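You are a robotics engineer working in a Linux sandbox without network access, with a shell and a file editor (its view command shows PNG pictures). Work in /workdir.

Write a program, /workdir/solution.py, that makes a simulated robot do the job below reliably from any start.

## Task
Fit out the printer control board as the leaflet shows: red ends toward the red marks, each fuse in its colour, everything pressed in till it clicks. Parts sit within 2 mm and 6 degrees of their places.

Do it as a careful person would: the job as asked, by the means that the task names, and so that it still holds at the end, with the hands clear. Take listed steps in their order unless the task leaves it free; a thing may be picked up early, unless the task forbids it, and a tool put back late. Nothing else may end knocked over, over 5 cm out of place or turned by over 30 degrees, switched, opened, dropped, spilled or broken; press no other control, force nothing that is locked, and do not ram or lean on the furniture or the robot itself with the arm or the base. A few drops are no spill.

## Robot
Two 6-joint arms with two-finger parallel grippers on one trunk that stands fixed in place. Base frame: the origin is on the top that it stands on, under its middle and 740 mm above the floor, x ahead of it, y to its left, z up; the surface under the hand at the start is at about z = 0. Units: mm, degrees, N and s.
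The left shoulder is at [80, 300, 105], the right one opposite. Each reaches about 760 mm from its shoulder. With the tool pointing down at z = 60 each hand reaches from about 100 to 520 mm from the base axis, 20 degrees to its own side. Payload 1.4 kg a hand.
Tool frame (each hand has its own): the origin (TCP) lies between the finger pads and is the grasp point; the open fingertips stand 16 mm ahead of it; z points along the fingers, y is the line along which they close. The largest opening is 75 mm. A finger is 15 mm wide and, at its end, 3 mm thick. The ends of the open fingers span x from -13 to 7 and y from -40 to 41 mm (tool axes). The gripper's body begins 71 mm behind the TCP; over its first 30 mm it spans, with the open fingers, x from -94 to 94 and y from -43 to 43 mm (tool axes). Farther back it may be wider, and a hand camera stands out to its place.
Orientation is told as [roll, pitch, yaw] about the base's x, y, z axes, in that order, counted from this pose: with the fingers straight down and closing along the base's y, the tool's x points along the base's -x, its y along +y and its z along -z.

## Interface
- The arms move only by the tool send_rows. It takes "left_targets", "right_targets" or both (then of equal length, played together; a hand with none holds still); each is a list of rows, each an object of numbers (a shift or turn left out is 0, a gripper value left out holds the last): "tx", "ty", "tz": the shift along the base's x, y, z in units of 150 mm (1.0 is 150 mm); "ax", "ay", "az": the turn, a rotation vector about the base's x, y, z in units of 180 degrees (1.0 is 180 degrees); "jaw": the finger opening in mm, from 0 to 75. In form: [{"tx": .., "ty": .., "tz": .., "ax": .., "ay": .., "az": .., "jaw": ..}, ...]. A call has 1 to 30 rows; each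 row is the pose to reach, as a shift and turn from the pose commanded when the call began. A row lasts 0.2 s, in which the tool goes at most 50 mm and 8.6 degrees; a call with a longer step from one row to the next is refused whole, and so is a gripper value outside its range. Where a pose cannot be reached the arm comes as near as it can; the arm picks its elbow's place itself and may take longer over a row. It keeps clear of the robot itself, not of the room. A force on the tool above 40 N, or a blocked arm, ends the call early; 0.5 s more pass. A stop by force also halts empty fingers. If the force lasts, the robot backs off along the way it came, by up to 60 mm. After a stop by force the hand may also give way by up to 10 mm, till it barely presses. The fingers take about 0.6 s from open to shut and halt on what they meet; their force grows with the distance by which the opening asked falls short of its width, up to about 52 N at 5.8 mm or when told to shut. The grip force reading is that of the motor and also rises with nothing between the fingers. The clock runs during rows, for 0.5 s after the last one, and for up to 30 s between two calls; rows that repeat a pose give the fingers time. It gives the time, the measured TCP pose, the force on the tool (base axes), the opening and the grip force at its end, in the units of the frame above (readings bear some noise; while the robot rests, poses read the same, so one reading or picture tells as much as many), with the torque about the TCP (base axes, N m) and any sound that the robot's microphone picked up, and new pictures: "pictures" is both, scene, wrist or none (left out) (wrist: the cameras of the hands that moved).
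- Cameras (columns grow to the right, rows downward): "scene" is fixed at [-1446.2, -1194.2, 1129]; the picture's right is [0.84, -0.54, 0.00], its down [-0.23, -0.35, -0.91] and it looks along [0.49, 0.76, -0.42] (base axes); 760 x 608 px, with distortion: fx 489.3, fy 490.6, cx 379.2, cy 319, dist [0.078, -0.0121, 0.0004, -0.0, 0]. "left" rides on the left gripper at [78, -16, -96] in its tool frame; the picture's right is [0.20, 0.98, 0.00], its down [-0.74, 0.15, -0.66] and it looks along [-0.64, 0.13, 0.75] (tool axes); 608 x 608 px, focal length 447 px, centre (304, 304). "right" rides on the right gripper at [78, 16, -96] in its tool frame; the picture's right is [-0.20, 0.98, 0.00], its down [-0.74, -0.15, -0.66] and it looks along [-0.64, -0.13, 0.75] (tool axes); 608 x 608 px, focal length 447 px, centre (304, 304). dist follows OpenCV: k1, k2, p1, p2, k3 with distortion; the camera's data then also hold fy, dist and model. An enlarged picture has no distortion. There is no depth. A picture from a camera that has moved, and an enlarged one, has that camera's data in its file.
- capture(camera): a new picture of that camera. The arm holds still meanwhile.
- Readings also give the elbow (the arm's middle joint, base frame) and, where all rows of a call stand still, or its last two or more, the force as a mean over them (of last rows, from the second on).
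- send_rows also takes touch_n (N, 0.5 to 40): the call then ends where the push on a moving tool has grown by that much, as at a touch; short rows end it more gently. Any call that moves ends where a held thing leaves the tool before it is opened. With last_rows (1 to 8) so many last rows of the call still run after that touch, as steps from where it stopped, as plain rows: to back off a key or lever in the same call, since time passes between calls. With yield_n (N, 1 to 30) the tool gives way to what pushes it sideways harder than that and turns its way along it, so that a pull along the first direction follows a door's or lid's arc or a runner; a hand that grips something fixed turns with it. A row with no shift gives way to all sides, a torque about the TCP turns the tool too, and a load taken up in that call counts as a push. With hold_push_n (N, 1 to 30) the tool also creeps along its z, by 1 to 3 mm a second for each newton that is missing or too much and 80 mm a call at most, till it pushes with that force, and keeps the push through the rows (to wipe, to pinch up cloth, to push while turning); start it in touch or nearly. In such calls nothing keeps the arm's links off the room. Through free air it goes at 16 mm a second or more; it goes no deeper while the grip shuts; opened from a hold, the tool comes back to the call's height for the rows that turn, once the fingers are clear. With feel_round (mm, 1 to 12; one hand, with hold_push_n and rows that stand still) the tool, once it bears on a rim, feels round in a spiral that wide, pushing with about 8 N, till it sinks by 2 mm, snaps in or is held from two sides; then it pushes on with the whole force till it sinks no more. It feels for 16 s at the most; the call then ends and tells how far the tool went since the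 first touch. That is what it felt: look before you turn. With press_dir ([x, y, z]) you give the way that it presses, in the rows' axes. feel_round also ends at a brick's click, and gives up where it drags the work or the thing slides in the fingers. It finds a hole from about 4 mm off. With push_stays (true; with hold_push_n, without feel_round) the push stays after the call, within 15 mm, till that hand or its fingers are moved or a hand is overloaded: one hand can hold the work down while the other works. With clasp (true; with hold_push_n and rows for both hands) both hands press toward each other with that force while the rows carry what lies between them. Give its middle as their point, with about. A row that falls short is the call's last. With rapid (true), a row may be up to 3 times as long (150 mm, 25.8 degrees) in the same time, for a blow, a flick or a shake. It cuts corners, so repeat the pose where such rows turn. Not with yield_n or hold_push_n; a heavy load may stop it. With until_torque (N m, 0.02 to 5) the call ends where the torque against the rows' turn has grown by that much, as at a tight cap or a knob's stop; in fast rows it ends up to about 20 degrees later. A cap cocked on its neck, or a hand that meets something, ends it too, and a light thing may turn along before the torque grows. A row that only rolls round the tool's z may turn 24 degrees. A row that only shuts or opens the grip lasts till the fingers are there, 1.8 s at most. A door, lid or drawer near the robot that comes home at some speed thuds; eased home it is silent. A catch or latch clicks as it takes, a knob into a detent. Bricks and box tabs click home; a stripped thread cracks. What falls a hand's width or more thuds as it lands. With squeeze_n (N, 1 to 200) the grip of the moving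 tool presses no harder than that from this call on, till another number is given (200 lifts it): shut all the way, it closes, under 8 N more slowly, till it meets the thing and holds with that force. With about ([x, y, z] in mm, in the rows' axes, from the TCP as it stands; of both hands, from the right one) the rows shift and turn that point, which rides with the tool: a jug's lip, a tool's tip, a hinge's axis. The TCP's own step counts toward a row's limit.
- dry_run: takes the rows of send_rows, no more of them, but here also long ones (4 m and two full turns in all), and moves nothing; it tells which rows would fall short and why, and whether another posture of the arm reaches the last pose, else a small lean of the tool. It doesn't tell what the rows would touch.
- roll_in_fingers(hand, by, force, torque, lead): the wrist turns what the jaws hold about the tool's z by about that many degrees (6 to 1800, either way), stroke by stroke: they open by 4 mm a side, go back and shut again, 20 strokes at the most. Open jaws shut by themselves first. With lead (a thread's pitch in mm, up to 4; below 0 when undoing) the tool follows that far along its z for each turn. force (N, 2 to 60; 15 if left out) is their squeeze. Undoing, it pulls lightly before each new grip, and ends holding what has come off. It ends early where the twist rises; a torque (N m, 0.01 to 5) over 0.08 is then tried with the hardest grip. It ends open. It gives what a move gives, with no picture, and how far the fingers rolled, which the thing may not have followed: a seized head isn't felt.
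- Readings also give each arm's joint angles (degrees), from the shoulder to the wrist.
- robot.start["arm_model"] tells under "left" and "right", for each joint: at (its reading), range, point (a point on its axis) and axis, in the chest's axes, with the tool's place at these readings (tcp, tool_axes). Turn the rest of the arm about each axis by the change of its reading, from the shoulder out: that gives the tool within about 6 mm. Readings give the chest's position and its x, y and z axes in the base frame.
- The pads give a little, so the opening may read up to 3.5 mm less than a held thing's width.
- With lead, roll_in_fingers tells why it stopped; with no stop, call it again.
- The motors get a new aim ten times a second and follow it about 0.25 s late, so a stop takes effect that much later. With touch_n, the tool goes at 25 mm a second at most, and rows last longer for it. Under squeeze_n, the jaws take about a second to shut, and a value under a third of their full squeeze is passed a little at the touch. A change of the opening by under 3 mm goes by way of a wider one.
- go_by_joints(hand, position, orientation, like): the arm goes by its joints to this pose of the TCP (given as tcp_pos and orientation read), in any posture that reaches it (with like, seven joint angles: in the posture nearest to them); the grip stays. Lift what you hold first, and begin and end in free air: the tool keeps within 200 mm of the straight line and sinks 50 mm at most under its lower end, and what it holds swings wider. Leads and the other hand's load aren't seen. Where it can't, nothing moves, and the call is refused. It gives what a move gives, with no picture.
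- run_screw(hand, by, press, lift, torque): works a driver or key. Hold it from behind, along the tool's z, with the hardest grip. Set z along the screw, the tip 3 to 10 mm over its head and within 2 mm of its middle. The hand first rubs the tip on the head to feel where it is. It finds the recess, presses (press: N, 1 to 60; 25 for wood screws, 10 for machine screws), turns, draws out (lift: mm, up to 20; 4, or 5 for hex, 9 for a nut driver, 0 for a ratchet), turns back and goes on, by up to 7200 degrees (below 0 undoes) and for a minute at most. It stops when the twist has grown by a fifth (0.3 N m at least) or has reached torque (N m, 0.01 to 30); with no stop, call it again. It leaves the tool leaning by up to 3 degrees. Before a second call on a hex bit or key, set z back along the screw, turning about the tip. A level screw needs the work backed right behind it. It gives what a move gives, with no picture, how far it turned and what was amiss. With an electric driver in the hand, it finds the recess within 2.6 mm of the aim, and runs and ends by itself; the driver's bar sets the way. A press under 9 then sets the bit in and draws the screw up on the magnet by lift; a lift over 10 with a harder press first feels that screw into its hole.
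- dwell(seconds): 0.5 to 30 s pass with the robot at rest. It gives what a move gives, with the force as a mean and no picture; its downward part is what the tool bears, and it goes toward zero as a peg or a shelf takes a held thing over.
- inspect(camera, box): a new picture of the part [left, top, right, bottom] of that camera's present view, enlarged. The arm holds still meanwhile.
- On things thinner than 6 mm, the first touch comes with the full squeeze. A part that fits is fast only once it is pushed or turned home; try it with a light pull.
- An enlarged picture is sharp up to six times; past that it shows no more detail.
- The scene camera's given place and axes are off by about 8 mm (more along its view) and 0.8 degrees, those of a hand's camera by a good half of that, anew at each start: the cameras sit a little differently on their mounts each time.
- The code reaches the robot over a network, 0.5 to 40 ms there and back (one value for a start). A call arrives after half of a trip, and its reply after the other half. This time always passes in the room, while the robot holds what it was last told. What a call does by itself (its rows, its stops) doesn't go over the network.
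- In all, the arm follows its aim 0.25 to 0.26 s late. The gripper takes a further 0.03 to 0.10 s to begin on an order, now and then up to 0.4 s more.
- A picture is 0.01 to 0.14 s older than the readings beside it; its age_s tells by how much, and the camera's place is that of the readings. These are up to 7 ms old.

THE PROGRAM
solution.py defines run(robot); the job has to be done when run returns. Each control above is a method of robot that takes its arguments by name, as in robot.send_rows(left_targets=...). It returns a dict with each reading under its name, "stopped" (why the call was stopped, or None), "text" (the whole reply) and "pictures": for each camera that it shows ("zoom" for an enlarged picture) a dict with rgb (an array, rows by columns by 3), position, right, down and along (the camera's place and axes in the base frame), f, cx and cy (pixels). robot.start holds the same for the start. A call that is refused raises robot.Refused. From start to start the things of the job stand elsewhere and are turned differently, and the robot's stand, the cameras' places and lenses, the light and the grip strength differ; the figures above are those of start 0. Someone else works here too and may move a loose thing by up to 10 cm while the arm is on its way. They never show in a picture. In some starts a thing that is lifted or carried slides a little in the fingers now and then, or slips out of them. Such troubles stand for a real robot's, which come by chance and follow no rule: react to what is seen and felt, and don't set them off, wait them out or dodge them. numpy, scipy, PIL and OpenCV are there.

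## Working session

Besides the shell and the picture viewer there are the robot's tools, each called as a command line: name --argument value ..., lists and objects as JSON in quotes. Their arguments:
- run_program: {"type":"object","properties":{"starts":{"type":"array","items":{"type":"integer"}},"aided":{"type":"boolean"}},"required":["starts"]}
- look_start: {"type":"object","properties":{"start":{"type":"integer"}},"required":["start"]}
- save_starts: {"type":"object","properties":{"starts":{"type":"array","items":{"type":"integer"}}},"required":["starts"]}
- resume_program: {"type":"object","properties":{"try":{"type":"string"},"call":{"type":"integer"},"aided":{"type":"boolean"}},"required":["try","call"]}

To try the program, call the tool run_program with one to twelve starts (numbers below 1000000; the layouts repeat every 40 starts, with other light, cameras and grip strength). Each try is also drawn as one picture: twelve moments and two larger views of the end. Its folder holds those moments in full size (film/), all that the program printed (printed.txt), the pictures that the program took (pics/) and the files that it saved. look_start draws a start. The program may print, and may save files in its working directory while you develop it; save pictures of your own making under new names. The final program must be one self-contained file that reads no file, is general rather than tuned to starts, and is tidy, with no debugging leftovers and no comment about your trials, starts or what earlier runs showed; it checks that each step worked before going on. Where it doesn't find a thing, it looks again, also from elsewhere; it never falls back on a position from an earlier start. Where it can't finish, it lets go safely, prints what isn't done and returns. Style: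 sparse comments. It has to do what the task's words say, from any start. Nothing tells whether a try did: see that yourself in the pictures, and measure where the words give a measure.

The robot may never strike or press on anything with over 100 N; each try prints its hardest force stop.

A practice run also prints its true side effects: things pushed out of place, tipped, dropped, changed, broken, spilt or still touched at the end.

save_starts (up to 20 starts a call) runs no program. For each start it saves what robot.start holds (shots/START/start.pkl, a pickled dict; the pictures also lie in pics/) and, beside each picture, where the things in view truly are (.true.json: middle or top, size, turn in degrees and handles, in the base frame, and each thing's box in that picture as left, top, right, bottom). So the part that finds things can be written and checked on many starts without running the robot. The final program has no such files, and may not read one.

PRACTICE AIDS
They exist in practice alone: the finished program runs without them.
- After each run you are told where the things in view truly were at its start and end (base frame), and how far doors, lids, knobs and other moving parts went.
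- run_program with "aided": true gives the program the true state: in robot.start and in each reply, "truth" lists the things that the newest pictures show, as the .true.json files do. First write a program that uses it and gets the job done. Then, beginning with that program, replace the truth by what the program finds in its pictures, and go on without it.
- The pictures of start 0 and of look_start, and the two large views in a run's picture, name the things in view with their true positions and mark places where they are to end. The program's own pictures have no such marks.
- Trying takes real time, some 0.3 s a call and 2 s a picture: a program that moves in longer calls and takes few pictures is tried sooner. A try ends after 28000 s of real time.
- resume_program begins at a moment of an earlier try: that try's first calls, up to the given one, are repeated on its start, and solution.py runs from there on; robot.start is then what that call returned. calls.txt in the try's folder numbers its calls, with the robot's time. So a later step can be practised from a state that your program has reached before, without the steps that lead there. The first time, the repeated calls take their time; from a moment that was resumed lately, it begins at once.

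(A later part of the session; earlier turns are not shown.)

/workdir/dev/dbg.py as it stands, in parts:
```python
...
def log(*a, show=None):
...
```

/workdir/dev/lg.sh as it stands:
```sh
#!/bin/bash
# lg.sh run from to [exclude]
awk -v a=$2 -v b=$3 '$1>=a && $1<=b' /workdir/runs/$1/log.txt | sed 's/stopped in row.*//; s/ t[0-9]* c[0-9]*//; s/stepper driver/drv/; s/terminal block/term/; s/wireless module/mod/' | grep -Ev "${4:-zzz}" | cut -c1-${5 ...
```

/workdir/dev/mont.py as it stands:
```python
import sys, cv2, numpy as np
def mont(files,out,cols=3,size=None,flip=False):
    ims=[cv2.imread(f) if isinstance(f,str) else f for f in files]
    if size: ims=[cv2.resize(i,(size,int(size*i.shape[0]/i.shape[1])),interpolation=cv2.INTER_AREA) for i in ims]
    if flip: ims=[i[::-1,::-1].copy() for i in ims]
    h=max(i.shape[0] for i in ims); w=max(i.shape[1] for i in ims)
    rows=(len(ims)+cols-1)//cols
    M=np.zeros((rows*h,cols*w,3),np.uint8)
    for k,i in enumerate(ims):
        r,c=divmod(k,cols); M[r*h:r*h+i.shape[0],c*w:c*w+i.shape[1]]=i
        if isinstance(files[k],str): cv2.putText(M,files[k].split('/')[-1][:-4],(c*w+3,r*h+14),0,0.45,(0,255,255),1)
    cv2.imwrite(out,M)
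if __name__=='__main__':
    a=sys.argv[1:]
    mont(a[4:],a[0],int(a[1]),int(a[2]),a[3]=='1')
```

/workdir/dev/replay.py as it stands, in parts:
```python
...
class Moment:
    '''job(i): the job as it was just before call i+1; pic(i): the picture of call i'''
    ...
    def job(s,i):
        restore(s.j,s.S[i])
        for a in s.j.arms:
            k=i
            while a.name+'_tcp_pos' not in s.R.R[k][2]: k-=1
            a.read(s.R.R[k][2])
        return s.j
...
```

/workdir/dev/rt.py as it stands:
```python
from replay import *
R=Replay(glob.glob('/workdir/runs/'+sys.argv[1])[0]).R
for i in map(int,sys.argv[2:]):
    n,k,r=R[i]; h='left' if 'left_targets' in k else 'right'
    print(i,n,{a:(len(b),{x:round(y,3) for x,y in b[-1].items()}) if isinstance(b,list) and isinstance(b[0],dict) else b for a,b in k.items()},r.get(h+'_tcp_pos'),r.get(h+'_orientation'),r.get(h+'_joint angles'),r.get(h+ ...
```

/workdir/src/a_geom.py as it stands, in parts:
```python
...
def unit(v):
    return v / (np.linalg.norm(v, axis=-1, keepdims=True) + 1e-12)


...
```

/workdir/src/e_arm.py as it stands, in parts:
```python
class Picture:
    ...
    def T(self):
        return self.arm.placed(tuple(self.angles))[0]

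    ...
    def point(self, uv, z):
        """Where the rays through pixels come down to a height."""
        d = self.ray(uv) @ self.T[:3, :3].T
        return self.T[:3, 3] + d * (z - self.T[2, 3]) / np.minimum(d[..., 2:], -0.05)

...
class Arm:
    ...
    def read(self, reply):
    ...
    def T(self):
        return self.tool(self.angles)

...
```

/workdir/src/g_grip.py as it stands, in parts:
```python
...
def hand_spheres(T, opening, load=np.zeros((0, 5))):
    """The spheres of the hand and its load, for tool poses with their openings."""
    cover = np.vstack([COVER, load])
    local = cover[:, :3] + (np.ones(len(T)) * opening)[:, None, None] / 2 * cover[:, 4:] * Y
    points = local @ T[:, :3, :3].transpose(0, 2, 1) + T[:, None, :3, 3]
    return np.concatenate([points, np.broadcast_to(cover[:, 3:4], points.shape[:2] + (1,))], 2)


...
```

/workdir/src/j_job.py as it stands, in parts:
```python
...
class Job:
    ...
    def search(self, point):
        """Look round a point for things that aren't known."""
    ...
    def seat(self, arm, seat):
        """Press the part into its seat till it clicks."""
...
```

View /tmp/m.jpg

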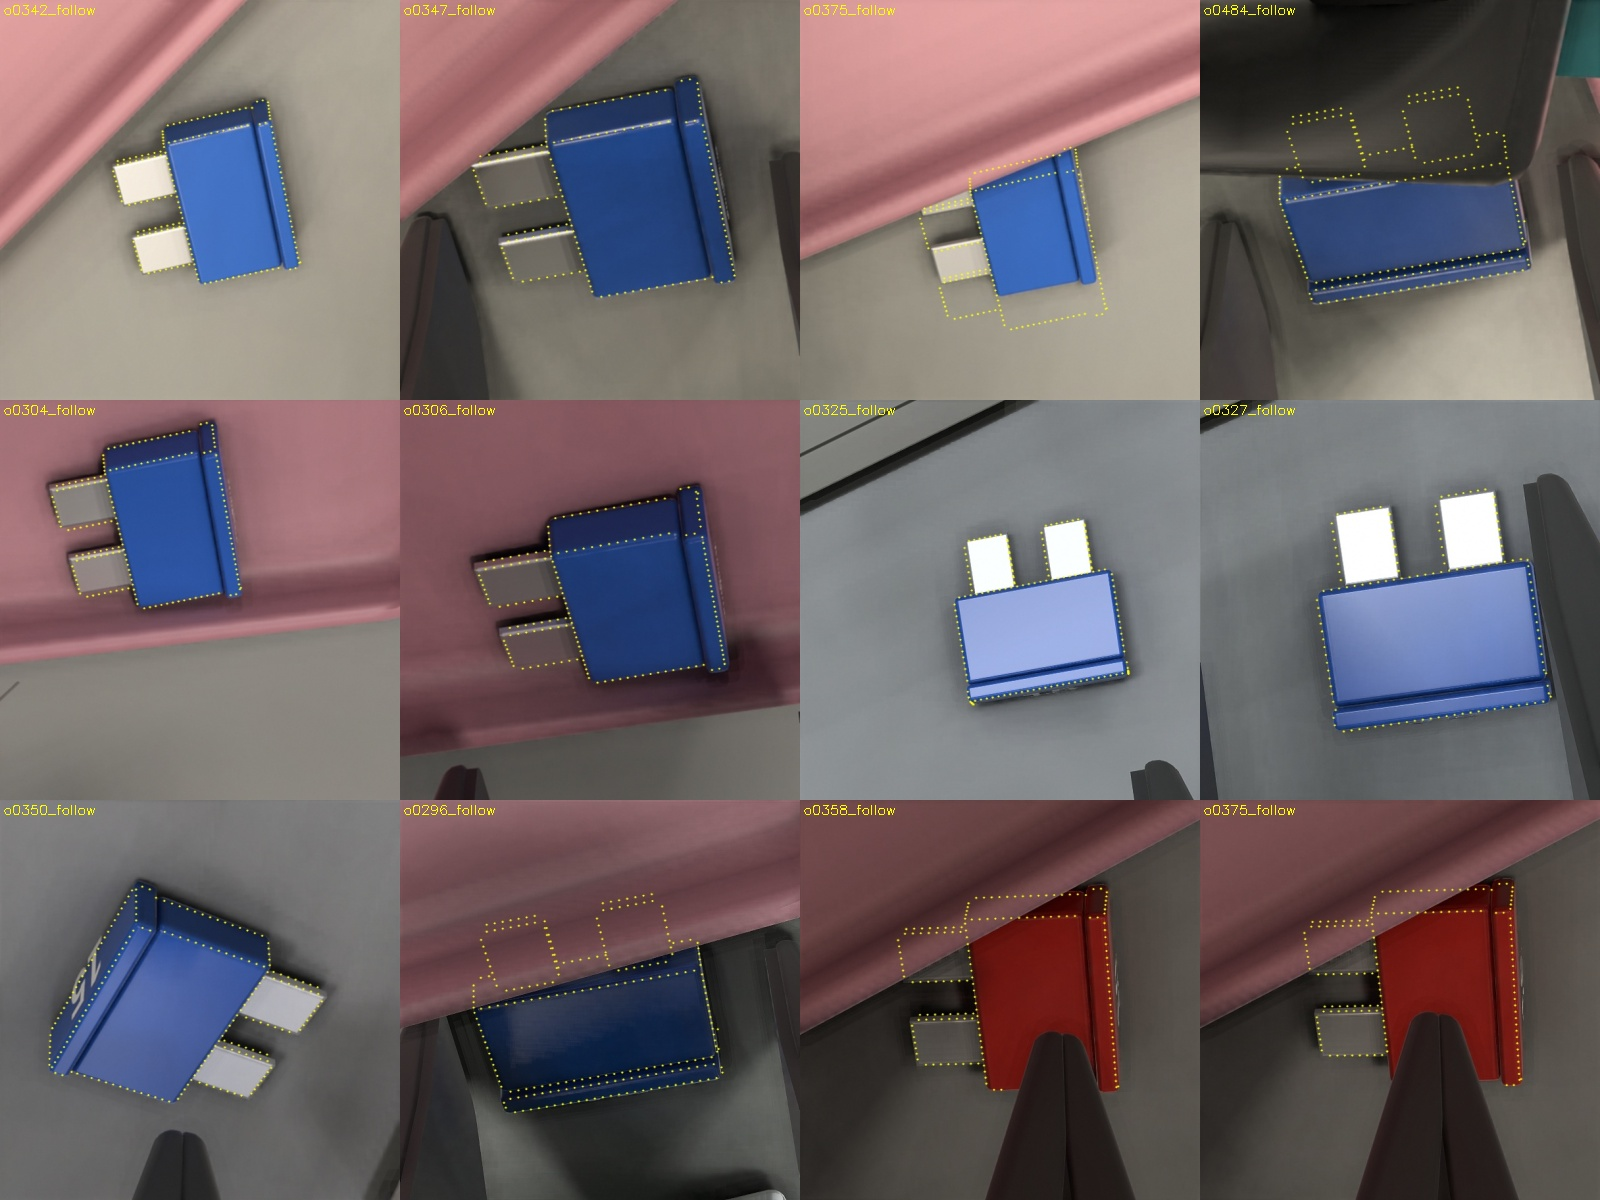

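```bash
cd /workdir && dev/lg.sh 038_start63 478 575 'candid|board|tray' 110 | head -24; dev/lg.sh 038_start55 578 625 'candid|board|tray' 110; dev/lg.sh 038_start74 618 650 'candid|board|tray' 110; cd runs;  python /workdir/dev/mont.py /tmp/m.jpg 3 500 0 038_start63/o0483_follow.jpg 038_start63/o0495_follow.jpg 038_start55/o0583_follow.jpg 038_start74/o0624_follow.jpg 038_start74/o0648_follow.jpg 038_start55/o0616_follow.jpg; ls 038_start55/o061*
```

```text
478 let go 31.80 [0.5 0.5 1.5]
481 confirm [ 0.2 0. -0.4 0.3 -0. 0.2] 0.62
481 PICK fan bridge [ 278. -265.5 32.3] right 5 44 0.06 [ 0.2 -0. -1. ]
483 follow fan bridge [ 0. -4.1 -0.9 0.4 0.2 0.2] 0.34 0.55
483 SETBACK the fan bridge is no longer as it was (None None)
492 recognise [ 293.6 -269.3 30. ] (fan bridge 0.95)
492 identified [ 279.1 -264.8 32.4] (fan bridge [0. 0. 1.] -6.23 0.95)
492 PICK fan bridge [ 279.1 -264.8 32.4] right 5 44 3.06 [ 0.2 -0. -1. ]
495 follow fan bridge [-0.5 -5.3 -1.3 0.1 0.2 -0.4] 0.33 0.53
495 SETBACK the fan bridge is no longer as it was (None None)
504 recognise [ 292.9 -268.8 30. ] (fan bridge 0.95)
504 identified [ 277.6 -264.3 32.3] (fan bridge [-0. -0. 1.] 173.57 0.95)
504 PICK fan bridge [ 277.6 -264.3 32.3] right 2 44 0.06 [ 0.2 -0. -1. ]
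507 follow fan bridge [ 0. 6.1 -1.1 -0.2 -0.3 -0.3] 0.33 0.57
507 SETBACK the fan bridge is no longer as it was (None None)
516 recognise [ 295.2 -270.5 30. ] (fan bridge 0.96)
516 identified [ 279. -265.8 32.4] (fan bridge [ 0. -0. 1.] -6.26 0.96)
516 PICK fan bridge [ 279. -265.8 32.4] right 11 44 1.45 [-0.5 0.1 -0.8]
519 follow fan bridge [-0. -4.2 -0.5 0.3 0.1 -0.3] 0.28 0.38
519 SETBACK the fan bridge is no longer as it was (None None)
528 recognise [ 294.3 -270.7 30. ] (fan bridge 0.96)
528 identified [ 278.1 -266.2 32.5] (fan bridge [ 0. -0. 1.] -6.36 0.96)
528 PICK fan bridge [ 278.1 -266.2 32.5] right 5 44 6.06 [ 0.2 -0. -1. ]
531 follow fan bridge [-0.4 -4.3 -0.9 0.1 0.1 -0.2] 0.33 0.54
583 follow fan bridge [-0. -0.1 -0. 0. 0. -0. ] 0.07 -0.59
583 SETBACK the fan bridge is no longer as it was (None None)
593 recognise [450.2 21.2 30. ] (fan bridge 0.74)
595 recognise [465.3 21.7 30. ] (fan bridge 0.66)
598 recognise [449.3 9.2 30. ] (fan bridge 0.93)
598 identified [449.4 28.7 32.6] (fan bridge [ 0.1 -1. 0. ] -103.93 0.93)
598 PICK fan bridge [449.4 28.7 32.6] right 67 4 3.26 [ 0.1 0.3 -1. ]
600 follow fan bridge [-5.1 5.5 1.4 -0.3 -0.3 0.3] 0.95 0.70
602 follow fan bridge [ 0.1 0.1 -1.1 -0.1 0.1 0. ] 0.97 0.77
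607 follow fan bridge [ 0.1 -0.5 0.2 0. 0.1 -0.1] 0.93 0.76
607 down [1.1 1. 0.8] None
609 grasp fan bridge 3.20 4 [0.2 0.4 1.1 0.2 0.2 0.1]
613 hold fan bridge 3.20 [ 1. -0.4 -0.6 -0.4 -0.4 -0.1] 0.93
613 STEP pass right 6.00 0
616 hold fan bridge 3.20 [ 2.4 -0. -2.6 -0.2 2.1 -0. ] 0.69
618 SETBACK the other hand didn't get the fan bridge (None None)
623 hold fan bridge 3.20 [0.3 0. 0.4 0. 1.1 0. ] 0.77
623 STEP pass right 9.15 1
619 let go 17.90 [-2.4 0.8 0.3]
622 confirm [-0.1 0.1 -0. 0.3 0.4 -0.4] 0.68
622 PICK mod [ 83.8 -38.9 7.5] left 17 27.00 0.94 [-0.6 -0.3 -0.7]
624 follow mod [ 5.3 4. 3.3 2.1 0.5 -1.3] 0.27 0.16
624 SETBACK the mod is no longer as it was (None None)
634 recognise [ 91.5 -55.7 10. ] (mod 0.58)
636 recognise [ 89.4 -51.1 8. ] (mod 0.62)
639 recognise [ 88.2 -49.3 8. ] (mod 0.81)
639 identified [ 82.6 -39.5 7.5] (mod [ 0. -0. 1.] -151.33 0.81)
639 PICK mod [ 82.6 -39.5 7.5] left 17 27.00 3.94 [-0.6 -0.4 -0.7]
642 follow mod [ 0.1 4.6 1.5 0.4 0.7 -0.3] 0.86 0.21
644 follow mod [ 0.9 0.1 0.2 0.1 0.3 -0.2] 0.92 0.16
648 follow mod [-0.2 -1.7 1. -0.1 0.1 0.1] 0.31 0.05
648 SETBACK the mod is no longer as it was (None None)
038_start55/o0613_hold.jpg
038_start55/o0616_hold.jpg[ WARN:0@0.024] global loadsave.cpp:275 findDecoder imread_('038_start55/o0616_follow.jpg'): can't open/read file: check file path/integrity
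Traceback (most recent call last):
  File "/workdir/dev/mont.py", line 15, in <module>
    mont(a[4:],a[0],int(a[1]),int(a[2]),a[3]=='1')
    ~~~~^^^^^^^^^^^^^^^^^^^^^^^^^^^^^^^^^^^^^^^^^^
  File "/workdir/dev/mont.py", line 4, in mont
    if size: ims=[cv2.resize(i,(size,int(size*i.shape[0]/i.shape[1])),interpolation=cv2.INTER_AREA) for i in ims]
                                              ^^^^^^^
AttributeError: 'NoneType' object has no attribute 'shape'
```

```bash
cd /workdir/runs;  python /workdir/dev/mont.py /tmp/m.jpg 3 500 0 038_start63/o0483_follow.jpg 038_start63/o0519_follow.jpg 038_start55/o0583_follow.jpg 038_start74/o0624_follow.jpg 038_start74/o0648_follow.jpg 038_start55/o0600_follow.jpg; grep -h "bridge" 038_start55/log.txt | head -8 | cut -c1-150; /workdir/dev/lg.sh 038_start55 434 446 candid 130
```

```text
75 t170 c42 recognise [449.3 65.4 30. ] (fan bridge 0.73)
78 t178 c42 recognise [438.7 39.9 30. ] (fan bridge 0.84)
78 t178 c42 identified [439.2 36.9 26.7] (fan bridge [ 0. -0. 1.] -109.78 0.84)
571 t857 c140 PICK fan bridge [439.2 36.9 26.7] left 0 44 0.00 [-0. -0. -1.]
574 t865 c140 follow fan bridge [ 1.3 1.1 -1.8 -0.5 0.2 0.3] 0.91 0.74
576 t868 c140 follow fan bridge [ 1.4 -1. -1.6 0.1 0.3 -0.4] 0.90 0.72
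583 t873 c140 follow fan bridge [-0. -0.1 -0. 0. 0. -0. ] 0.07 -0.59
583 t873 c140 SETBACK the fan bridge is no longer as it was (None None)
435 follow red fuse [ 0.8 0.5 1.3 -0. 0.2 0. ] 0.94 0.78
435 down [-0.3 0.6 -0.5] 
436 grasp red fuse 17.80 19.10 [-0.7 1. 0.1 0.2 0.7 -0.2]
439 hold red fuse 18.80 [ 0.1 0.2 1.3 0.1 1.3 -0.4] 0.37
439 STEP pass right 8.51 18
440 way (0 1) (11.23)
442 hold red fuse 19.20 [-1.5 0.1 -0.8 -0. -0.4 0.1] 0.17
443 follow red fuse [-4. -0.3 -1.5 -0.1 -0.6 0.3] 0.79 0.67
445 follow red fuse [-0.1 -0.6 2.7 -0.1 -0.7 -0.2] 0.68 0.59
```

View /tmp/m.jpg

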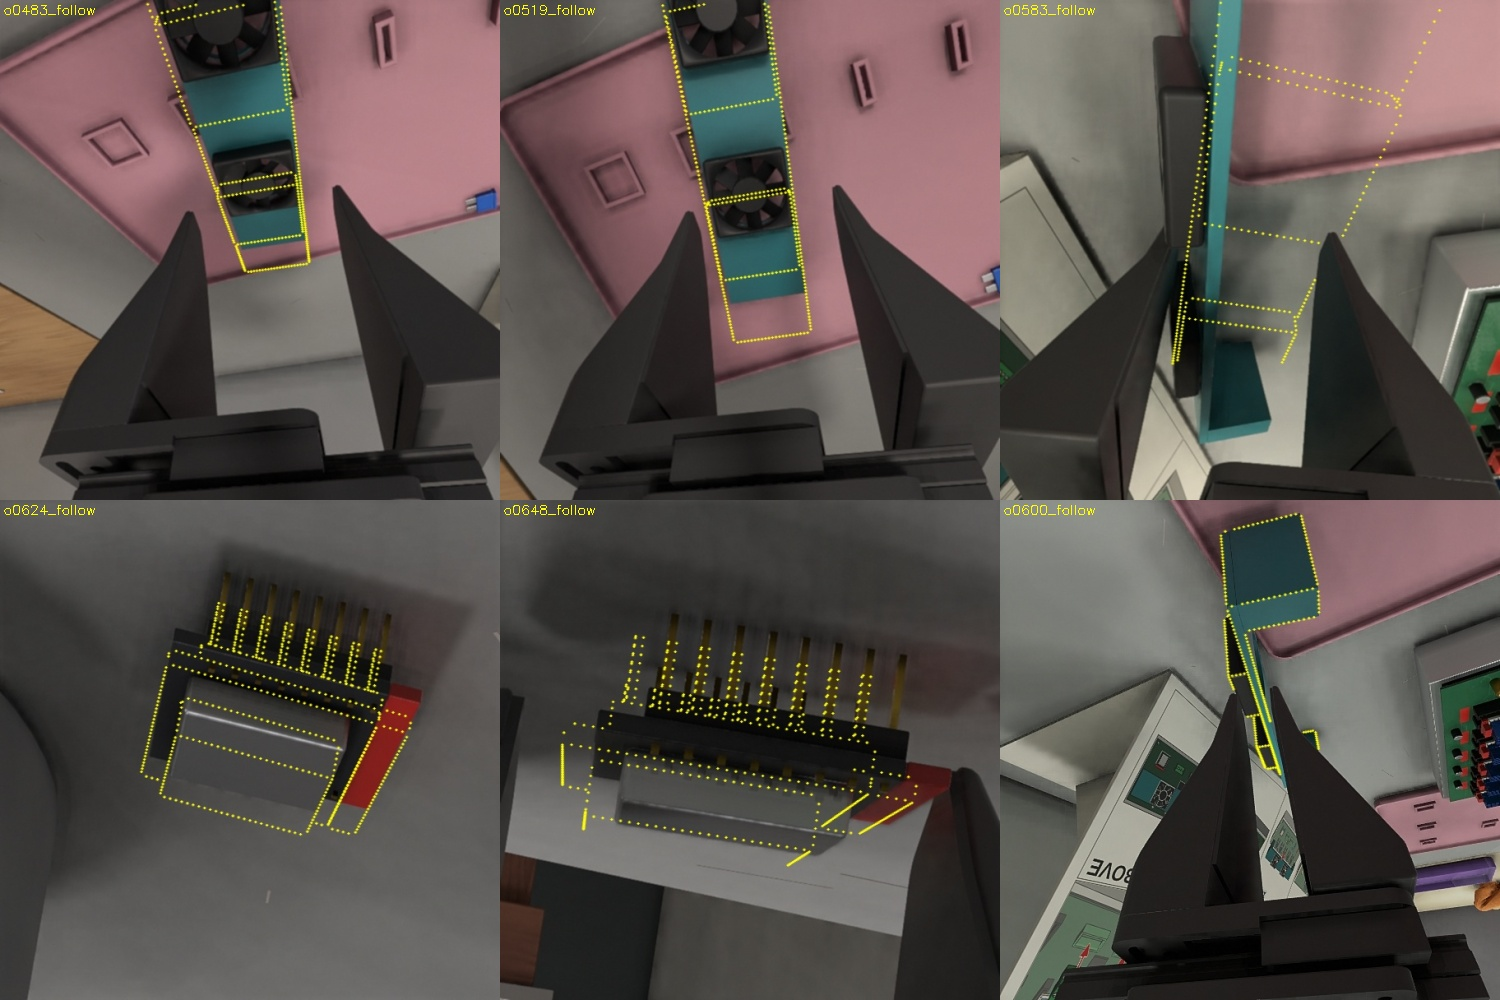

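```bash
cd /workdir/dev; OMP_NUM_THREADS=1 python rt.py 038_start55 575 577 578 579 580 581 582 | cut -c1-330; cat > an_seat.py <<'E'
import sys,glob,re,collections
import numpy as np
tot=collections.defaultdict(collections.Counter); first=[]
for d in sorted(sum((glob.glob('/workdir/runs/'+a) for a in sys.argv[1:]),[])):
    kind=None; seq=''; L=open(d+'/log.txt').read().split('\n'); det=[]; prev=''
    for l in L:
        w=l.split()
        if len(w)<4: continue
        if w[3]=='hold': kind=w[4]+('' if w[4] not in('blue','red') else ''); width=float(w[6])
        if w[3]=='follow' and 'PICK' in prev: first.append(np.linalg.norm([float(x) for x in re.search(r'\[(.*?)\]',l)[1].split()[:3]]))
        if w[3] in('pushed','felt'):
            seq+=w[3][0].upper() if w[4]=='click' else w[3][0]; det.append(re.search(r'\[(.*?)\]',l)[0])
        if w[3]=='home':
            tot[kind.replace('blue','fuse').replace('red','fuse')][seq]+=1
            if len(seq)>2: print(d[-11:],w[0],kind,width,seq,*det)
            seq='';det=[]
        prev=l
for k,v in tot.items(): print(k,dict(v))
print('first follow',np.percentile(first,[50,75,90,95,99,100]).round(1))
E
python an_seat.py '035*' '038*'
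```

```text
575 send_rows {'left_targets': (3, {'tx': -0.084, 'ty': 0.02, 'tz': -0.343, 'ax': 0.008, 'ay': 0.018, 'az': 0.002}), 'touch_n': 18} [434.9, 20.1, 61.4] [-0.4, 3.5, 70.5] [30.2, 43.1, 0.0, 60.5, 75.4, 86.6, 100.8] [-4.8, 2.2, -1.8] | head pan, tilt: [13.5, 46.3]
577 send_rows {'left_targets': (1, {'tx': 0.079, 'ty': -0.052, 'tz': -0.016, 'ax': -0.005, 'ay': -0.018, 'az': -0.005})} [445.5, 12.5, 61.1] [-3.4, 3.6, 69.9] [30.5, 43.4, 0.0, 60.2, 72.4, 87.0, 100.7] [-2.1, 2.1, 3.3] | head pan, tilt: [13.5, 46.3]
578 send_rows {'left_targets': (1, {'tx': 0.013, 'ty': 0.001, 'tz': -0.013, 'ax': 0.001, 'ay': -0.002, 'az': 0.0})} [449.9, 11.0, 60.6] [-4.5, 3.5, 69.8] [30.5, 43.4, 0.0, 60.3, 71.3, 87.4, 100.6] [-5.1, 2.9, 1.8] | head pan, tilt: [13.5, 46.3]
579 send_rows {'left_targets': (1, {'tx': -0.016, 'ty': 0.011, 'tz': -0.01, 'ax': 0.002, 'ay': 0.004, 'az': 0.001})} [452.6, 9.6, 59.8] [-5.4, 3.6, 69.8] [30.5, 43.1, 0.0, 61.1, 69.8, 87.5, 100.7] [4.1, -0.4, 4.9] | head pan, tilt: [13.5, 46.3]
580 send_rows {'left_targets': (1, {'tx': -0.036, 'ty': 0.018, 'tz': -0.004, 'ax': 0.004, 'ay': 0.008, 'az': 0.0})} [448.9, 11.4, 60.2] [-4.5, 3.7, 70.0] [30.5, 43.1, 0.0, 61.0, 70.9, 87.2, 100.7] [0.9, 0.6, 5.6] | head pan, tilt: [13.5, 46.3]
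581 send_rows {'left_targets': (4, {'tx': -0.003, 'ty': 0.004, 'tz': -0.104, 'ax': 0.002, 'ay': 0.002, 'az': -0.001}), 'touch_n': 10} [448.0, 11.5, 61.5] [-4.2, 4.0, 70.0] [30.4, 43.0, 0.0, 60.9, 71.2, 86.8, 100.7] [-0.2, 0.9, 2.3] | head pan, tilt: [13.5, 46.3] / stopped in row 3 (left hand): the force on the tool changed by as
582 send_rows {'left_targets': (4, {'tx': 0.001, 'ty': 0.008, 'tz': -0.12, 'ax': 0.006, 'ay': 0.0, 'az': -0.001}), 'touch_n': 10} [446.5, 12.6, 42.5] [-3.5, 3.4, 70.0] [30.5, 43.7, 0.0, 63.8, 68.4, 87.3, 100.7] [-6.0, 5.1, -1.3] | head pan, tilt: [13.5, 46.3]
035_start49 446 red 4.2 pfpfpF [ 1.6 -0.7 7. ] [-1.6 -5.8 5.4] [ 1.3 -0.3 7.2] [ 0.3 -5.8 5.4] [-1.5 1.2 6.8] [-0.5 2.3 1.1]
035_start49 527 terminal 19.2 pfP [ 1.5 -2.7 7.4] [ 7.9 -9.7 -0.4] [ 0.1 -0. 0.1]
035_start54 178 stepper 17.2 pfpF [-0.8 -0.2 6.3] [-4.7 -0.1 -2.3] [-0.3 -0.4 5.1] [ 0.3 0.6 -1.1]
035_start54 337 stepper 9.2 pfpfpF [-0.6 1.5 4.8] [-1.4 -1.7 3.2] [-1.6 1. 0.1] [-4.4 -1.7 -3.5] [-1.2 1.4 5. ] [ 0.8 0.1 -1.1]
035_start76 238 stepper 17.0 pfP [-0.7 -0.8 6.2] [-2.3 -4.3 -3.3] [-0.1 0. -0.8]
038_start52 199 stepper 9.4 pfP [-0.8 0.9 5.6] [-8.9 2. -0.6] [ 0.1 -0.3 -0.5]
038_start52 334 stepper 9.4 pfP [ 0.3 -0.5 5.7] [ 0.5 -5.1 -2.8] [ 0. 0.6 -0.1]
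038_start55 174 stepper 9.3 pfpfpF [-1.2 0.2 4.4] [-2.3 -3.5 3.7] [-0.1 -1. 5.8] [-1.2 -8.3 -0.6] [ 0.4 -0.2 3.2] [ 1.5 0.8 -2.5]
038_start55 238 stepper 9.3 pfP [-1.7 0.4 5. ] [-2.1 -3.2 3.6] [0.4 0.8 0.2]
038_start63 268 stepper 17.3 pfpfpfP [-0.1 0.5 6.5] [ 2.6 3.1 -0.2] [ 0.2 1.2 -0.5] [ 1.7 4.3 -4.3] [-1.3 1.9 6. ] [-3.9 3.8 -0.4] [-0.4 -0.4 -0.3]
038_start63 377 red 4.1 pfpF [ 3.2 -0.1 7.2] [9.1 1.6 6.1] [-0.8 -0.5 3.7] [-0.8 -0.1 -1. ]
038_start66 279 stepper 9.1 pfpfpF [-0.9 1.2 6.1] [ 0.1 6.6 -3. ] [-0.3 0.6 7.3] [-0.4 7.3 -2.6] [-0.4 0.4 6.7] [-0. 0.4 -0.4]
038_start74 317 stepper 9.1 pfpfpfP [ 1.3 -0.6 0.3] [-0.6 -1.2 -4.5] [-3.2 0.3 5.7] [-5. -0.9 -2. ] [-0.1 1.8 -5.1] [ -1.5 6.3 -10.1] [-0.1 -0. 0.1]
stepper {'P': 43, 'pF': 7, 'pfpF': 1, 'pfpfpF': 3, 'pfP': 4, 'pfpfpfP': 2}
fuse {'pF': 15, 'P': 5, 'pfpfpF': 1, 'pfpF': 1}
terminal {'pF': 5, 'P': 18, 'pfP': 1}
wireless {'pF': 11, 'P': 1}
fan {'P': 11, 'pF': 1}
first follow [ 2.7  4.2  5.9  8.8 11.2 13.3]
```

```bash
cd /workdir; dev/lg.sh 038_start74 246 320 'candid' 110; cd runs/038_start74; python /workdir/dev/mont.py /tmp/m.jpg 3 500 0 $(ls o02[5-9]*_hold.jpg o03[01]*_hold.jpg | tail -9)
```

```text
246 grasp drv 19.70 18.40 [ 0.5 0.3 1.1 0. 0.1 -0.2]
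249 hold drv 19.70 [-0.5 -0.8 0.8 0.1 -0.9 -0.1] 0.97
249 STEP seat left 2.81 [ 0. 22. 42.1]
251 hold drv 19.70 [-0.2 0. 0.1 -0.1 -0.7 -0.1] 0.97
252 board [ 3.1 -0.3 1.5 -0. 0.1 0.3] 0.91
255 hold drv 19.70 [-0.6 0.2 0.8 -0.1 -1. 0.1] 0.58
255 board [ 0.3 0.2 -0.4 0. 0.1 0. ] 0.90
256 aim [ 0.8 0.2 0.9 -0.3 0.2 -0.1]
257 pushed  [ 1.3 -0.6 0.3] [ 1.3 0.4 -1.2]
258 felt  [-0.6 -1.2 -4.5] [5.1 0.6 4. ]
261 hold drv 19.30 [ 0.3 0.2 -0.3 0.6 -5. -0.5] 0.34
261 board [-5.5 1.8 0.6 0.1 0.3 0.7] 0.94
265 aim [ 3.6 1. -0.9 -0.1 0.6 0.6]
266 pushed  [-3.2 0.3 5.7] [-1.5 2.5 3.6]
267 ! () 
267 felt  [-5. -0.9 -2. ] [-5. 2.5 5.5]
270 hold drv 19.40 [ 0.5 1. 0.3 0.7 -3.1 -0.3] 0.17
270 board [-6.1 3.4 3.8 3.3 -0.3 0.3] 0.92
273 aim [-0.3 0.3 -0. -0.2 -0.1 -0.2]
274 pushed  [-0.1 1.8 -5.1] [-1.9 2.6 1. ]
275 felt  [ -1.5 6.3 -10.1] [-11.7 -2.2 16.4]
276 SETBACK the drv doesn't go in (None None)
282 board [ 0.2 -1.5 -0.2 -0.2 0.1 -0.4] 0.07
282 find board [236.4 140.3 39.6] [216.1 167.7 -1.5]
284 board [ 0.1 -0.8 -0.9 0.2 -0.3 0.4] 0.89
285 hold drv 19.40 [ 1.3 0.1 -0.3 5.1 -8.2 -4.6] 0.97
285 STEP put left 4.04 [360. -0.1 0. ]
288 hold drv 19.30 [ 0.1 -0. -0.1 0.1 0.1 -0.1] 0.92
290 put 1.52 
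293 PICK drv [363.1 -2.2 12.6] left 1 10.30 0.00 [ 0. -0. -1.]
295 follow drv [-3.2 2. -1.2 -0.3 1. -0.1] 0.97 0.44
297 follow drv [ 0. 0.1 -0.3 -0.1 -0. 0. ] 0.98 0.41
300 follow drv [-0.8 -1. 0.6 0.1 -0.1 -0.1] 0.94 0.36
300 down [ 1.7 -0.3 2.8] None
302 grasp drv 9.20 10.30 [-1.7 0.5 -1.3 -0.4 -0.3 -0.1]
305 hold drv 9.10 [ 1.1 0.3 -0.3 -0.2 -0.1 -0.2] 0.97
305 STEP seat left 0.00 [ 0. 22. 42.1]
307 hold drv 9.10 [-0. 0. 0.1 0.1 0. 0. ] 0.95
308 board [ 0.3 -1.2 -0.2 0.3 0.1 -0.3] 0.80
311 hold drv 9.10 [-0.1 0. 0.1 0.1 -0.5 0.1] 0.92
311 board [ 0.2 0.1 -0.2 0.1 0.1 0.1] 0.76
315 aim [-0.8 0.7 -0.3 -0.2 -0.1 0.1]
316 ! (heard: snap) 
316 pushed click [-0.1 -0. 0.1] [-1.5 1.1 0.4]
317 home [-0.1 -0.2 -0.4] [-1.2 -0.6 11.3]
319 let go 19.30 [-0.6 0.2 -0.3]
```

View /tmp/m.jpg

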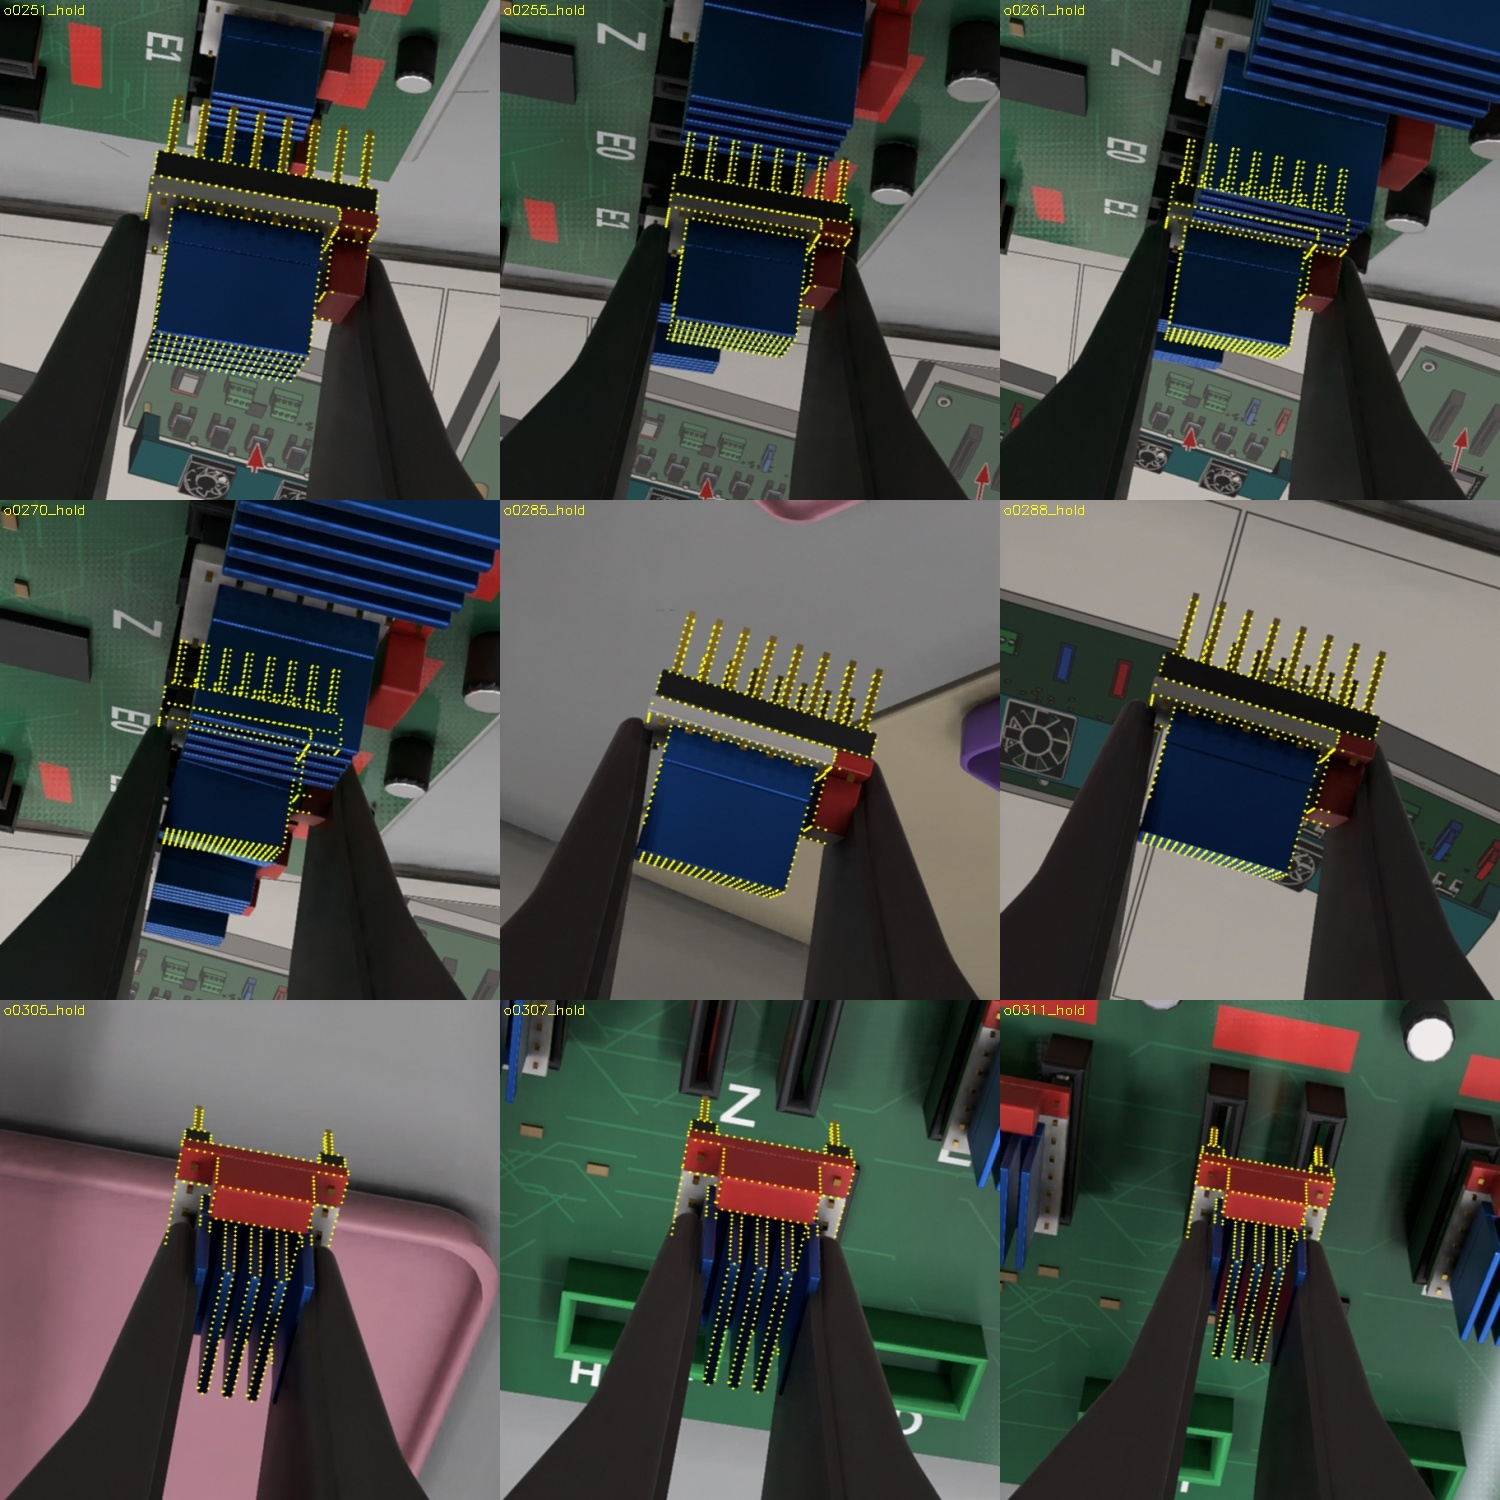

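```bash
cd /workdir/dev; cat > an_seat2.py <<'E'
from replay import *
rows=[]
for d in sorted(sum((glob.glob('/workdir/runs/'+a) for a in sys.argv[1:]),[])):
    M=Moment(d.split('/')[-1]); L=open(d+'/log.txt').read().split('\n'); first=None
    for l in L:
        w=l.split()
        if len(w)<4: continue
        if w[3]=='pushed' and first is None:
            i=int(w[0]); job=M.job(i); arm=[a for a in job.arms if a.held][0]; B=job.world.board[:3,:3]
            ray=unit(arm.T[:3,:3]@(arm.held.T-arm.mount)[:3,3]); v=np.array([float(x) for x in re.search(r'\[(.*?)\]',l)[1].split()])
            first=(d[-11:],i,arm.held.kind.name[:4],arm.opening,w[4]=='click',v@B,ray@B); n=0
        if w[3]=='pushed': n+=1
        if w[3]=='home':
            v=np.array([float(x) for x in re.search(r'\[(.*?)\]',l)[1].split()])
            rows.append(first+(v@B,n)); first=None
pickle.dump(rows,open('/tmp/seat.pkl','wb'))
E
OMP_NUM_THREADS=1 python an_seat2.py '035*' '038*'; cat > /tmp/p.py <<'E'
import pickle,numpy as np,cv2
rows=pickle.load(open('/tmp/seat.pkl','rb')); np.set_printoptions(precision=1,suppress=True)
for k in ('step','fuse','term','wire','fan '):
    R=[r for r in rows if r[2]==k or (k=='fuse' and r[2] in('blue','red '))]
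    print(k,'home-one-try mean',np.mean([r[7] for r in R if r[8]==1],0),'sd',np.std([r[7] for r in R if r[8]==1],0),'land sd',np.std([r[5] for r in R],0))
    if k!='fan ':
      for r in R:
        if not r[4]: print('  ',r[0][-2:],r[1],r[3],'land',r[5],'ray',r[6],'home',r[7],'tries',r[8])
E
python /tmp/p.py
```

```text
step home-one-try mean [ 0.1 -0.3 -1. ] sd [0.6 0.7 0.9] land sd [0.6 0.6 2.5]
   49 134 9.4 land [-1.2 -1.   5.6] ray [ 0.1 -0.5 -0.8] home [-1.1  1.  -1.1] tries 1
   54 138 9.4 land [-0.1  0.4  5.4] ray [ 0.1 -0.5 -0.8] home [ 1.9  0.4 -1.2] tries 1
   54 168 17.2 land [-0.8 -0.2  6.3] ray [ 0.3  0.1 -0.9] home [ 0.5  0.5 -2.1] tries 2
   54 267 9.2 land [-0.1 -0.5  5.7] ray [ 0.1  0.8 -0.6] home [ 0.1  0.4 -1.7] tries 1
   54 317 9.3 land [-0.5  1.5  4.8] ray [ 0.1 -0.5 -0.8] home [ 0.8  0.1 -1.8] tries 3
   54 417 9.2 land [0.5 0.6 4.9] ray [ 0.1  0.7 -0.7] home [ 0.8 -0.9 -1.7] tries 1
   76 231 17.0 land [ 1.  -0.2  6.2] ray [-0.4 -0.1 -0.9] home [ 0.1 -0.3 -2.4] tries 2
   40 294 9.5 land [-0.1  0.7  4.8] ray [ 0.1 -0.7 -0.7] home [-0.1  0.3 -1.5] tries 1
   42 195 9.4 land [-0.5  1.1  5.6] ray [ 0.1 -0.5 -0.8] home [ 0.3 -1.  -1.3] tries 1
   52 192 9.4 land [-1.1  0.5  5.6] ray [ 0.1 -0.6 -0.8] home [-0.2  0.  -1.4] tries 2
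   52 326 9.4 land [ 0.5 -0.3  5.7] ray [-0.1  0.4 -0.9] home [-0.8 -0.4 -1.5] tries 2
   55 157 9.3 land [-0.2 -1.2  4.4] ray [-0.1  0.6 -0.8] home [-0.7  1.4 -3.1] tries 3
   55 228 9.3 land [-0.4 -1.7  5. ] ray [-0.1  0.6 -0.8] home [-1.1  0.1 -1.3] tries 2
   63 163 9.4 land [ 1.1 -0.1  7.2] ray [-0.1  0.7 -0.7] home [ 0.6 -1.8  0.4] tries 1
   63 232 17.3 land [-0.5 -0.1  6.5] ray [ 0.5  0.1 -0.8] home [-0.1  0.3 -1.8] tries 4
   66 265 9.1 land [-1.1 -1.   6.1] ray [-0.1  0.8 -0.6] home [-0.5 -0.3 -1.7] tries 3
   74 257 19.7 land [ 1.4 -0.4  0.3] ray [ 0.9  0.1 -0.4] home [-0.1 -0.2 -0.4] tries 4
fuse home-one-try mean [ 0.2  0.1 -1.5] sd [0.6 1.9 1.7] land sd [0.7 1.2 2.3]
   44 416 3.8 land [2.7 1.8 1.8] ray [ 0.1  0.9 -0.4] home [ 1.7  2.4 -5.2] tries 1
   49 369 4.2 land [0.7 0.4 8. ] ray [ 0.1 -0.7 -0.7] home [0.6 5.1 0.2] tries 1
   49 413 4.2 land [-0.1 -1.7  7. ] ray [ 0.1 -0.8 -0.6] home [ 2.3  1.5 -0.4] tries 3
   54 498 4.5 land [0.7 1.4 1.6] ray [ 0.1  0.9 -0.4] home [-0.2  2.2 -2.9] tries 1
   54 551 4.2 land [0.4 0.1 1.7] ray [ 0.1 -0.5 -0.8] home [ 0.3  0.7 -1.7] tries 1
   76 373 4.1 land [-0.3  2.2  3.8] ray [-0.1  0.9 -0.4] home [-0.6  1.1 -3.1] tries 1
   76 430 4.1 land [0.2 0.2 4.6] ray [-0.1  0.9 -0.4] home [ 0.  -0.4 -1.4] tries 1
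   42 430 4.4 land [-0.1 -1.   4.1] ray [ 0.1  0.5 -0.9] home [ 0.6 -1.8 -1.5] tries 1
   52 635 4.1 land [-0.4  0.1  2.4] ray [ 0.1 -0.5 -0.8] home [-0.4  0.  -1.9] tries 1
   55 397 4.0 land [-0.5  0.4  0. ] ray [-0.1  0.6 -0.8] home [-0.1 -0.4 -3.1] tries 1
   55 466 4.3 land [0.1 1.3 1.1] ray [-0.1  0.7 -0.7] home [-0.2  0.8 -1.9] tries 1
   63 367 4.1 land [0.1 3.2 7.2] ray [-0.1  0.9 -0.4] home [ 0.1 -0.8 -1.1] tries 2
   66 347 4.2 land [0.2 0.3 2.6] ray [-0.1  0.7 -0.7] home [-0.5 -0.2 -1.2] tries 1
   66 466 4.2 land [ 1.  -0.2  3.3] ray [-0.1  0.7 -0.7] home [ 0.9 -1.2 -1.4] tries 1
   71 376 4.2 land [-1.1  1.1  3.3] ray [-0.1  0.8 -0.6] home [-0.6  0.2 -2.2] tries 1
   71 417 4.0 land [0.7 0.4 5.9] ray [-0.1 -0.9 -0.5] home [ 1.2  0.9 -2.3] tries 1
   74 548 4.2 land [-0.2  1.7  6.5] ray [ 0.1 -0.1 -1. ] home [-0.4 -4.   0.8] tries 1
term home-one-try mean [-0.2 -0.4 -1.2] sd [0.8 0.5 0.7] land sd [0.8 0.6 3.3]
   44 513 11.8 land [ 1.4 -0.2  9. ] ray [ 0.5  0.1 -0.8] home [-1.1 -0.8  0.4] tries 1
   49 518 19.2 land [-2.  -2.3  7.4] ray [ 0.1  0.  -1. ] home [-0.2 -0.3 -2. ] tries 2
   52 663 12.0 land [ 1.8 -1.6  5.9] ray [-0.4  0.1 -0.9] home [-1.7 -1.4 -2.2] tries 1
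   55 496 12.0 land [-1.6  0.5 10.6] ray [-0.8  0.1 -0.6] home [ 0.3 -0.4 -2.2] tries 1
   55 535 11.9 land [-0.9  0.2  5.9] ray [ 0.7  0.1 -0.7] home [ 0.7 -0.  -2.2] tries 1
   66 496 11.7 land [0.6 0.3 6.6] ray [-0.7  0.1 -0.7] home [-0.3 -0.3 -1.9] tries 1
wire home-one-try mean [-0.4 -0.4 -2. ] sd [1.2 0.9 1. ] land sd [0.8 0.5 1.3]
   44 604 25.9 land [-1.4  0.1  4.1] ray [ 0.9  0.1 -0.4] home [-1.8 -1.1 -1.7] tries 1
   49 683 25.7 land [-1.7  0.2  3.2] ray [ 0.5  0.1 -0.9] home [-1.9  0.9 -2. ] tries 1
   54 637 25.6 land [-0.1  0.2  2.6] ray [ 0.7 -0.1 -0.7] home [-0.8  0.7 -3.1] tries 1
   76 513 12.5 land [-0.2 -0.2  3.1] ray [-0.1 -0.6 -0.8] home [ 0.7  0.1 -3.4] tries 1
   40 514 21.1 land [ 0.2 -0.4  3.1] ray [ 0.1  0.7 -0.7] home [ 0.8 -2.  -3.4] tries 1
   42 515 25.8 land [0.4 0.1 3.7] ray [ 0.7  0.1 -0.7] home [-1.2 -0.7 -2.6] tries 1
   55 564 21.1 land [-0.1 -0.4  4.7] ray [ 0.1  0.7 -0.7] home [-0.8 -1.8 -1.1] tries 1
   63 474 25.9 land [-0.  -0.2  3. ] ray [-0.5  0.1 -0.8] home [ 1.7  0.7 -1.2] tries 1
   66 569 26.1 land [1.3 0.5 2.6] ray [-0.7  0.1 -0.7] home [ 1.4 -0.1 -2.7] tries 1
   71 509 21.0 land [-0.5 -1.   3.4] ray [-0.1 -0.8 -0.6] home [ 0.1 -1.1 -1.4] tries 1
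   74 702 26.0 land [-0.1 -1.1  7.2] ray [-0.5  0.1 -0.8] home [-2.  -0.3 -1.3] tries 1
fan  home-one-try mean [ 0.1 -0.3 -2.1] sd [0.9 0.7 0.7] land sd [1.  0.7 3. ]
```

```bash
cd /workdir/dev; cat > an_shal.py <<'E'
from replay import *
rows=[]
for d in sorted(sum((glob.glob('/workdir/runs/'+a) for a in sys.argv[1:]),[])):
    M=Moment(d.split('/')[-1]); L=open(d+'/log.txt').read().split('\n'); cur=None
    for l in L:
        w=l.split()
        if len(w)<4: continue
        if w[3] in('PICK','DRAG'): cur=l
        if w[3]=='down' and 'PICK' in cur and 'fuse' in cur and 'stopped' in l:
            i=int(w[0]); job=M.job(i); arm=job.arms[' right ' in cur]
            th=[t for t in job.world.things if t.kind and t.kind.name in cur][0]
            sp=hand_spheres(arm.T[None],arm.opening)[0]; fl=6*(th.point[2]>5.3)
            lo=(sp[:,2]-sp[:,3]).min()-fl; v=th.point[2]-fl-2.3; rows.append((lo,v))
            print(d[-2:],i,arm.name[0],'tip %.1f fuse %.1f'%(lo,v),'lean x %.1f'%arm.T[2,0],'r %.0f'%np.linalg.norm(arm.T[:2,3]-arm.base[:2]),end=' | ' if len(rows)%2 else '\n')
r=np.array(rows); print(r.mean(0),r.std(0),np.corrcoef(r.T)[0,1],(r[:,0]-r[:,1]).std())
E
OMP_NUM_THREADS=1 python an_shal.py '035*' '038*'; cat ../src/d_kin.py | grep -n -A8 "^FINGER\|^PLAY"
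```

```text
44 386 l tip 1.7 fuse 0.6 lean x -0.1 r 420 | 44 430 l tip 5.4 fuse 1.1 lean x 0.5 r 130
44 452 r tip 0.8 fuse -0.9 lean x -0.1 r 456 | 49 341 r tip 2.2 fuse -0.7 lean x -0.2 r 475
49 384 r tip 0.3 fuse -2.2 lean x 0.1 r 455 | 54 470 l tip 5.1 fuse 2.3 lean x -0.2 r 448
54 514 l tip 8.9 fuse -1.0 lean x -0.1 r 488 | 54 526 r tip 0.2 fuse -0.6 lean x -0.5 r 481
76 343 r tip 3.4 fuse 1.6 lean x 0.3 r 138 | 76 400 r tip 0.6 fuse 1.0 lean x -0.1 r 183
40 337 r tip 1.8 fuse 0.3 lean x -0.1 r 303 | 40 378 l tip 4.1 fuse 0.4 lean x 0.5 r 496
40 400 l tip 0.1 fuse -1.0 lean x -0.1 r 290 | 42 345 l tip 3.2 fuse 1.4 lean x -0.1 r 392
42 388 r tip -0.1 fuse -2.7 lean x -0.2 r 365 | 52 347 r tip -0.6 fuse -3.1 lean x -0.2 r 363
52 585 r tip -0.0 fuse -2.1 lean x -0.4 r 288 | 55 348 l tip 4.6 fuse 2.0 lean x 0.1 r 331
55 370 r tip -0.6 fuse -0.4 lean x -0.1 r 343 | 55 414 l tip -0.1 fuse -1.6 lean x -0.3 r 351
55 435 r tip 0.4 fuse -1.7 lean x -0.1 r 428 | 63 335 r tip 1.5 fuse -1.2 lean x -0.2 r 472
66 294 r tip 1.0 fuse -3.0 lean x 0.5 r 378 | 66 316 r tip 4.1 fuse 1.8 lean x -0.1 r 461
66 413 r tip 0.6 fuse -0.9 lean x -0.2 r 350 | 66 436 r tip 4.1 fuse 2.1 lean x -0.1 r 457
71 349 r tip 7.4 fuse 2.6 lean x -0.1 r 220 | 71 391 l tip 0.5 fuse -1.2 lean x -0.5 r 456
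74 404 l tip 2.4 fuse 0.4 lean x -0.3 r 471 | 74 425 r tip -0.9 fuse -2.3 lean x -0.1 r 372
74 468 r tip 0.7 fuse -0.5 lean x -0.1 r 159 | [ 2.03 -0.31] [2.41 1.63] 0.6717273964390751 1.7853340231378125
7:PLAY = np.array([0.06, 0.15, 0.06, 0.2, 0.27, 0.3])  # how far each joint trails its command
8-AHEAD = np.array([[0.0, 0, 1], [0, 1, 0], [-1, 0, 0]])
9-UPPER, FORE, WRIST, HAND = 264.0, np.array([245.05, 0, 60.05]), 74.0, np.array([166.3, 0, -44.0])
10-# Cross-sections of a finger in tool axes: z, least and greatest x, inner and outer face.
11:FINGER = np.array([[16, -5, 4.4, 0, 1.2], [14.5, -7.6, 6.1, 0, 2.5], [-10.4, -29.4, 5.2, 0.55, 7.6],
12-                   [-25, -38.9, 5.6, 1.8, 13.3], [-45, -43.5, 4.9, 3, 22.3], [-54, -63, 5, 3.5, 25],
13-                   [-62, -95, 5, 3.5, 26]])
14-
15-
16-def spin(axis, degrees):
17-    a = np.radians(degrees)
18-    R = np.zeros(np.shape(a) + (3, 3))
19-    i, j = (axis + 1) % 3, (axis + 2) % 3
```

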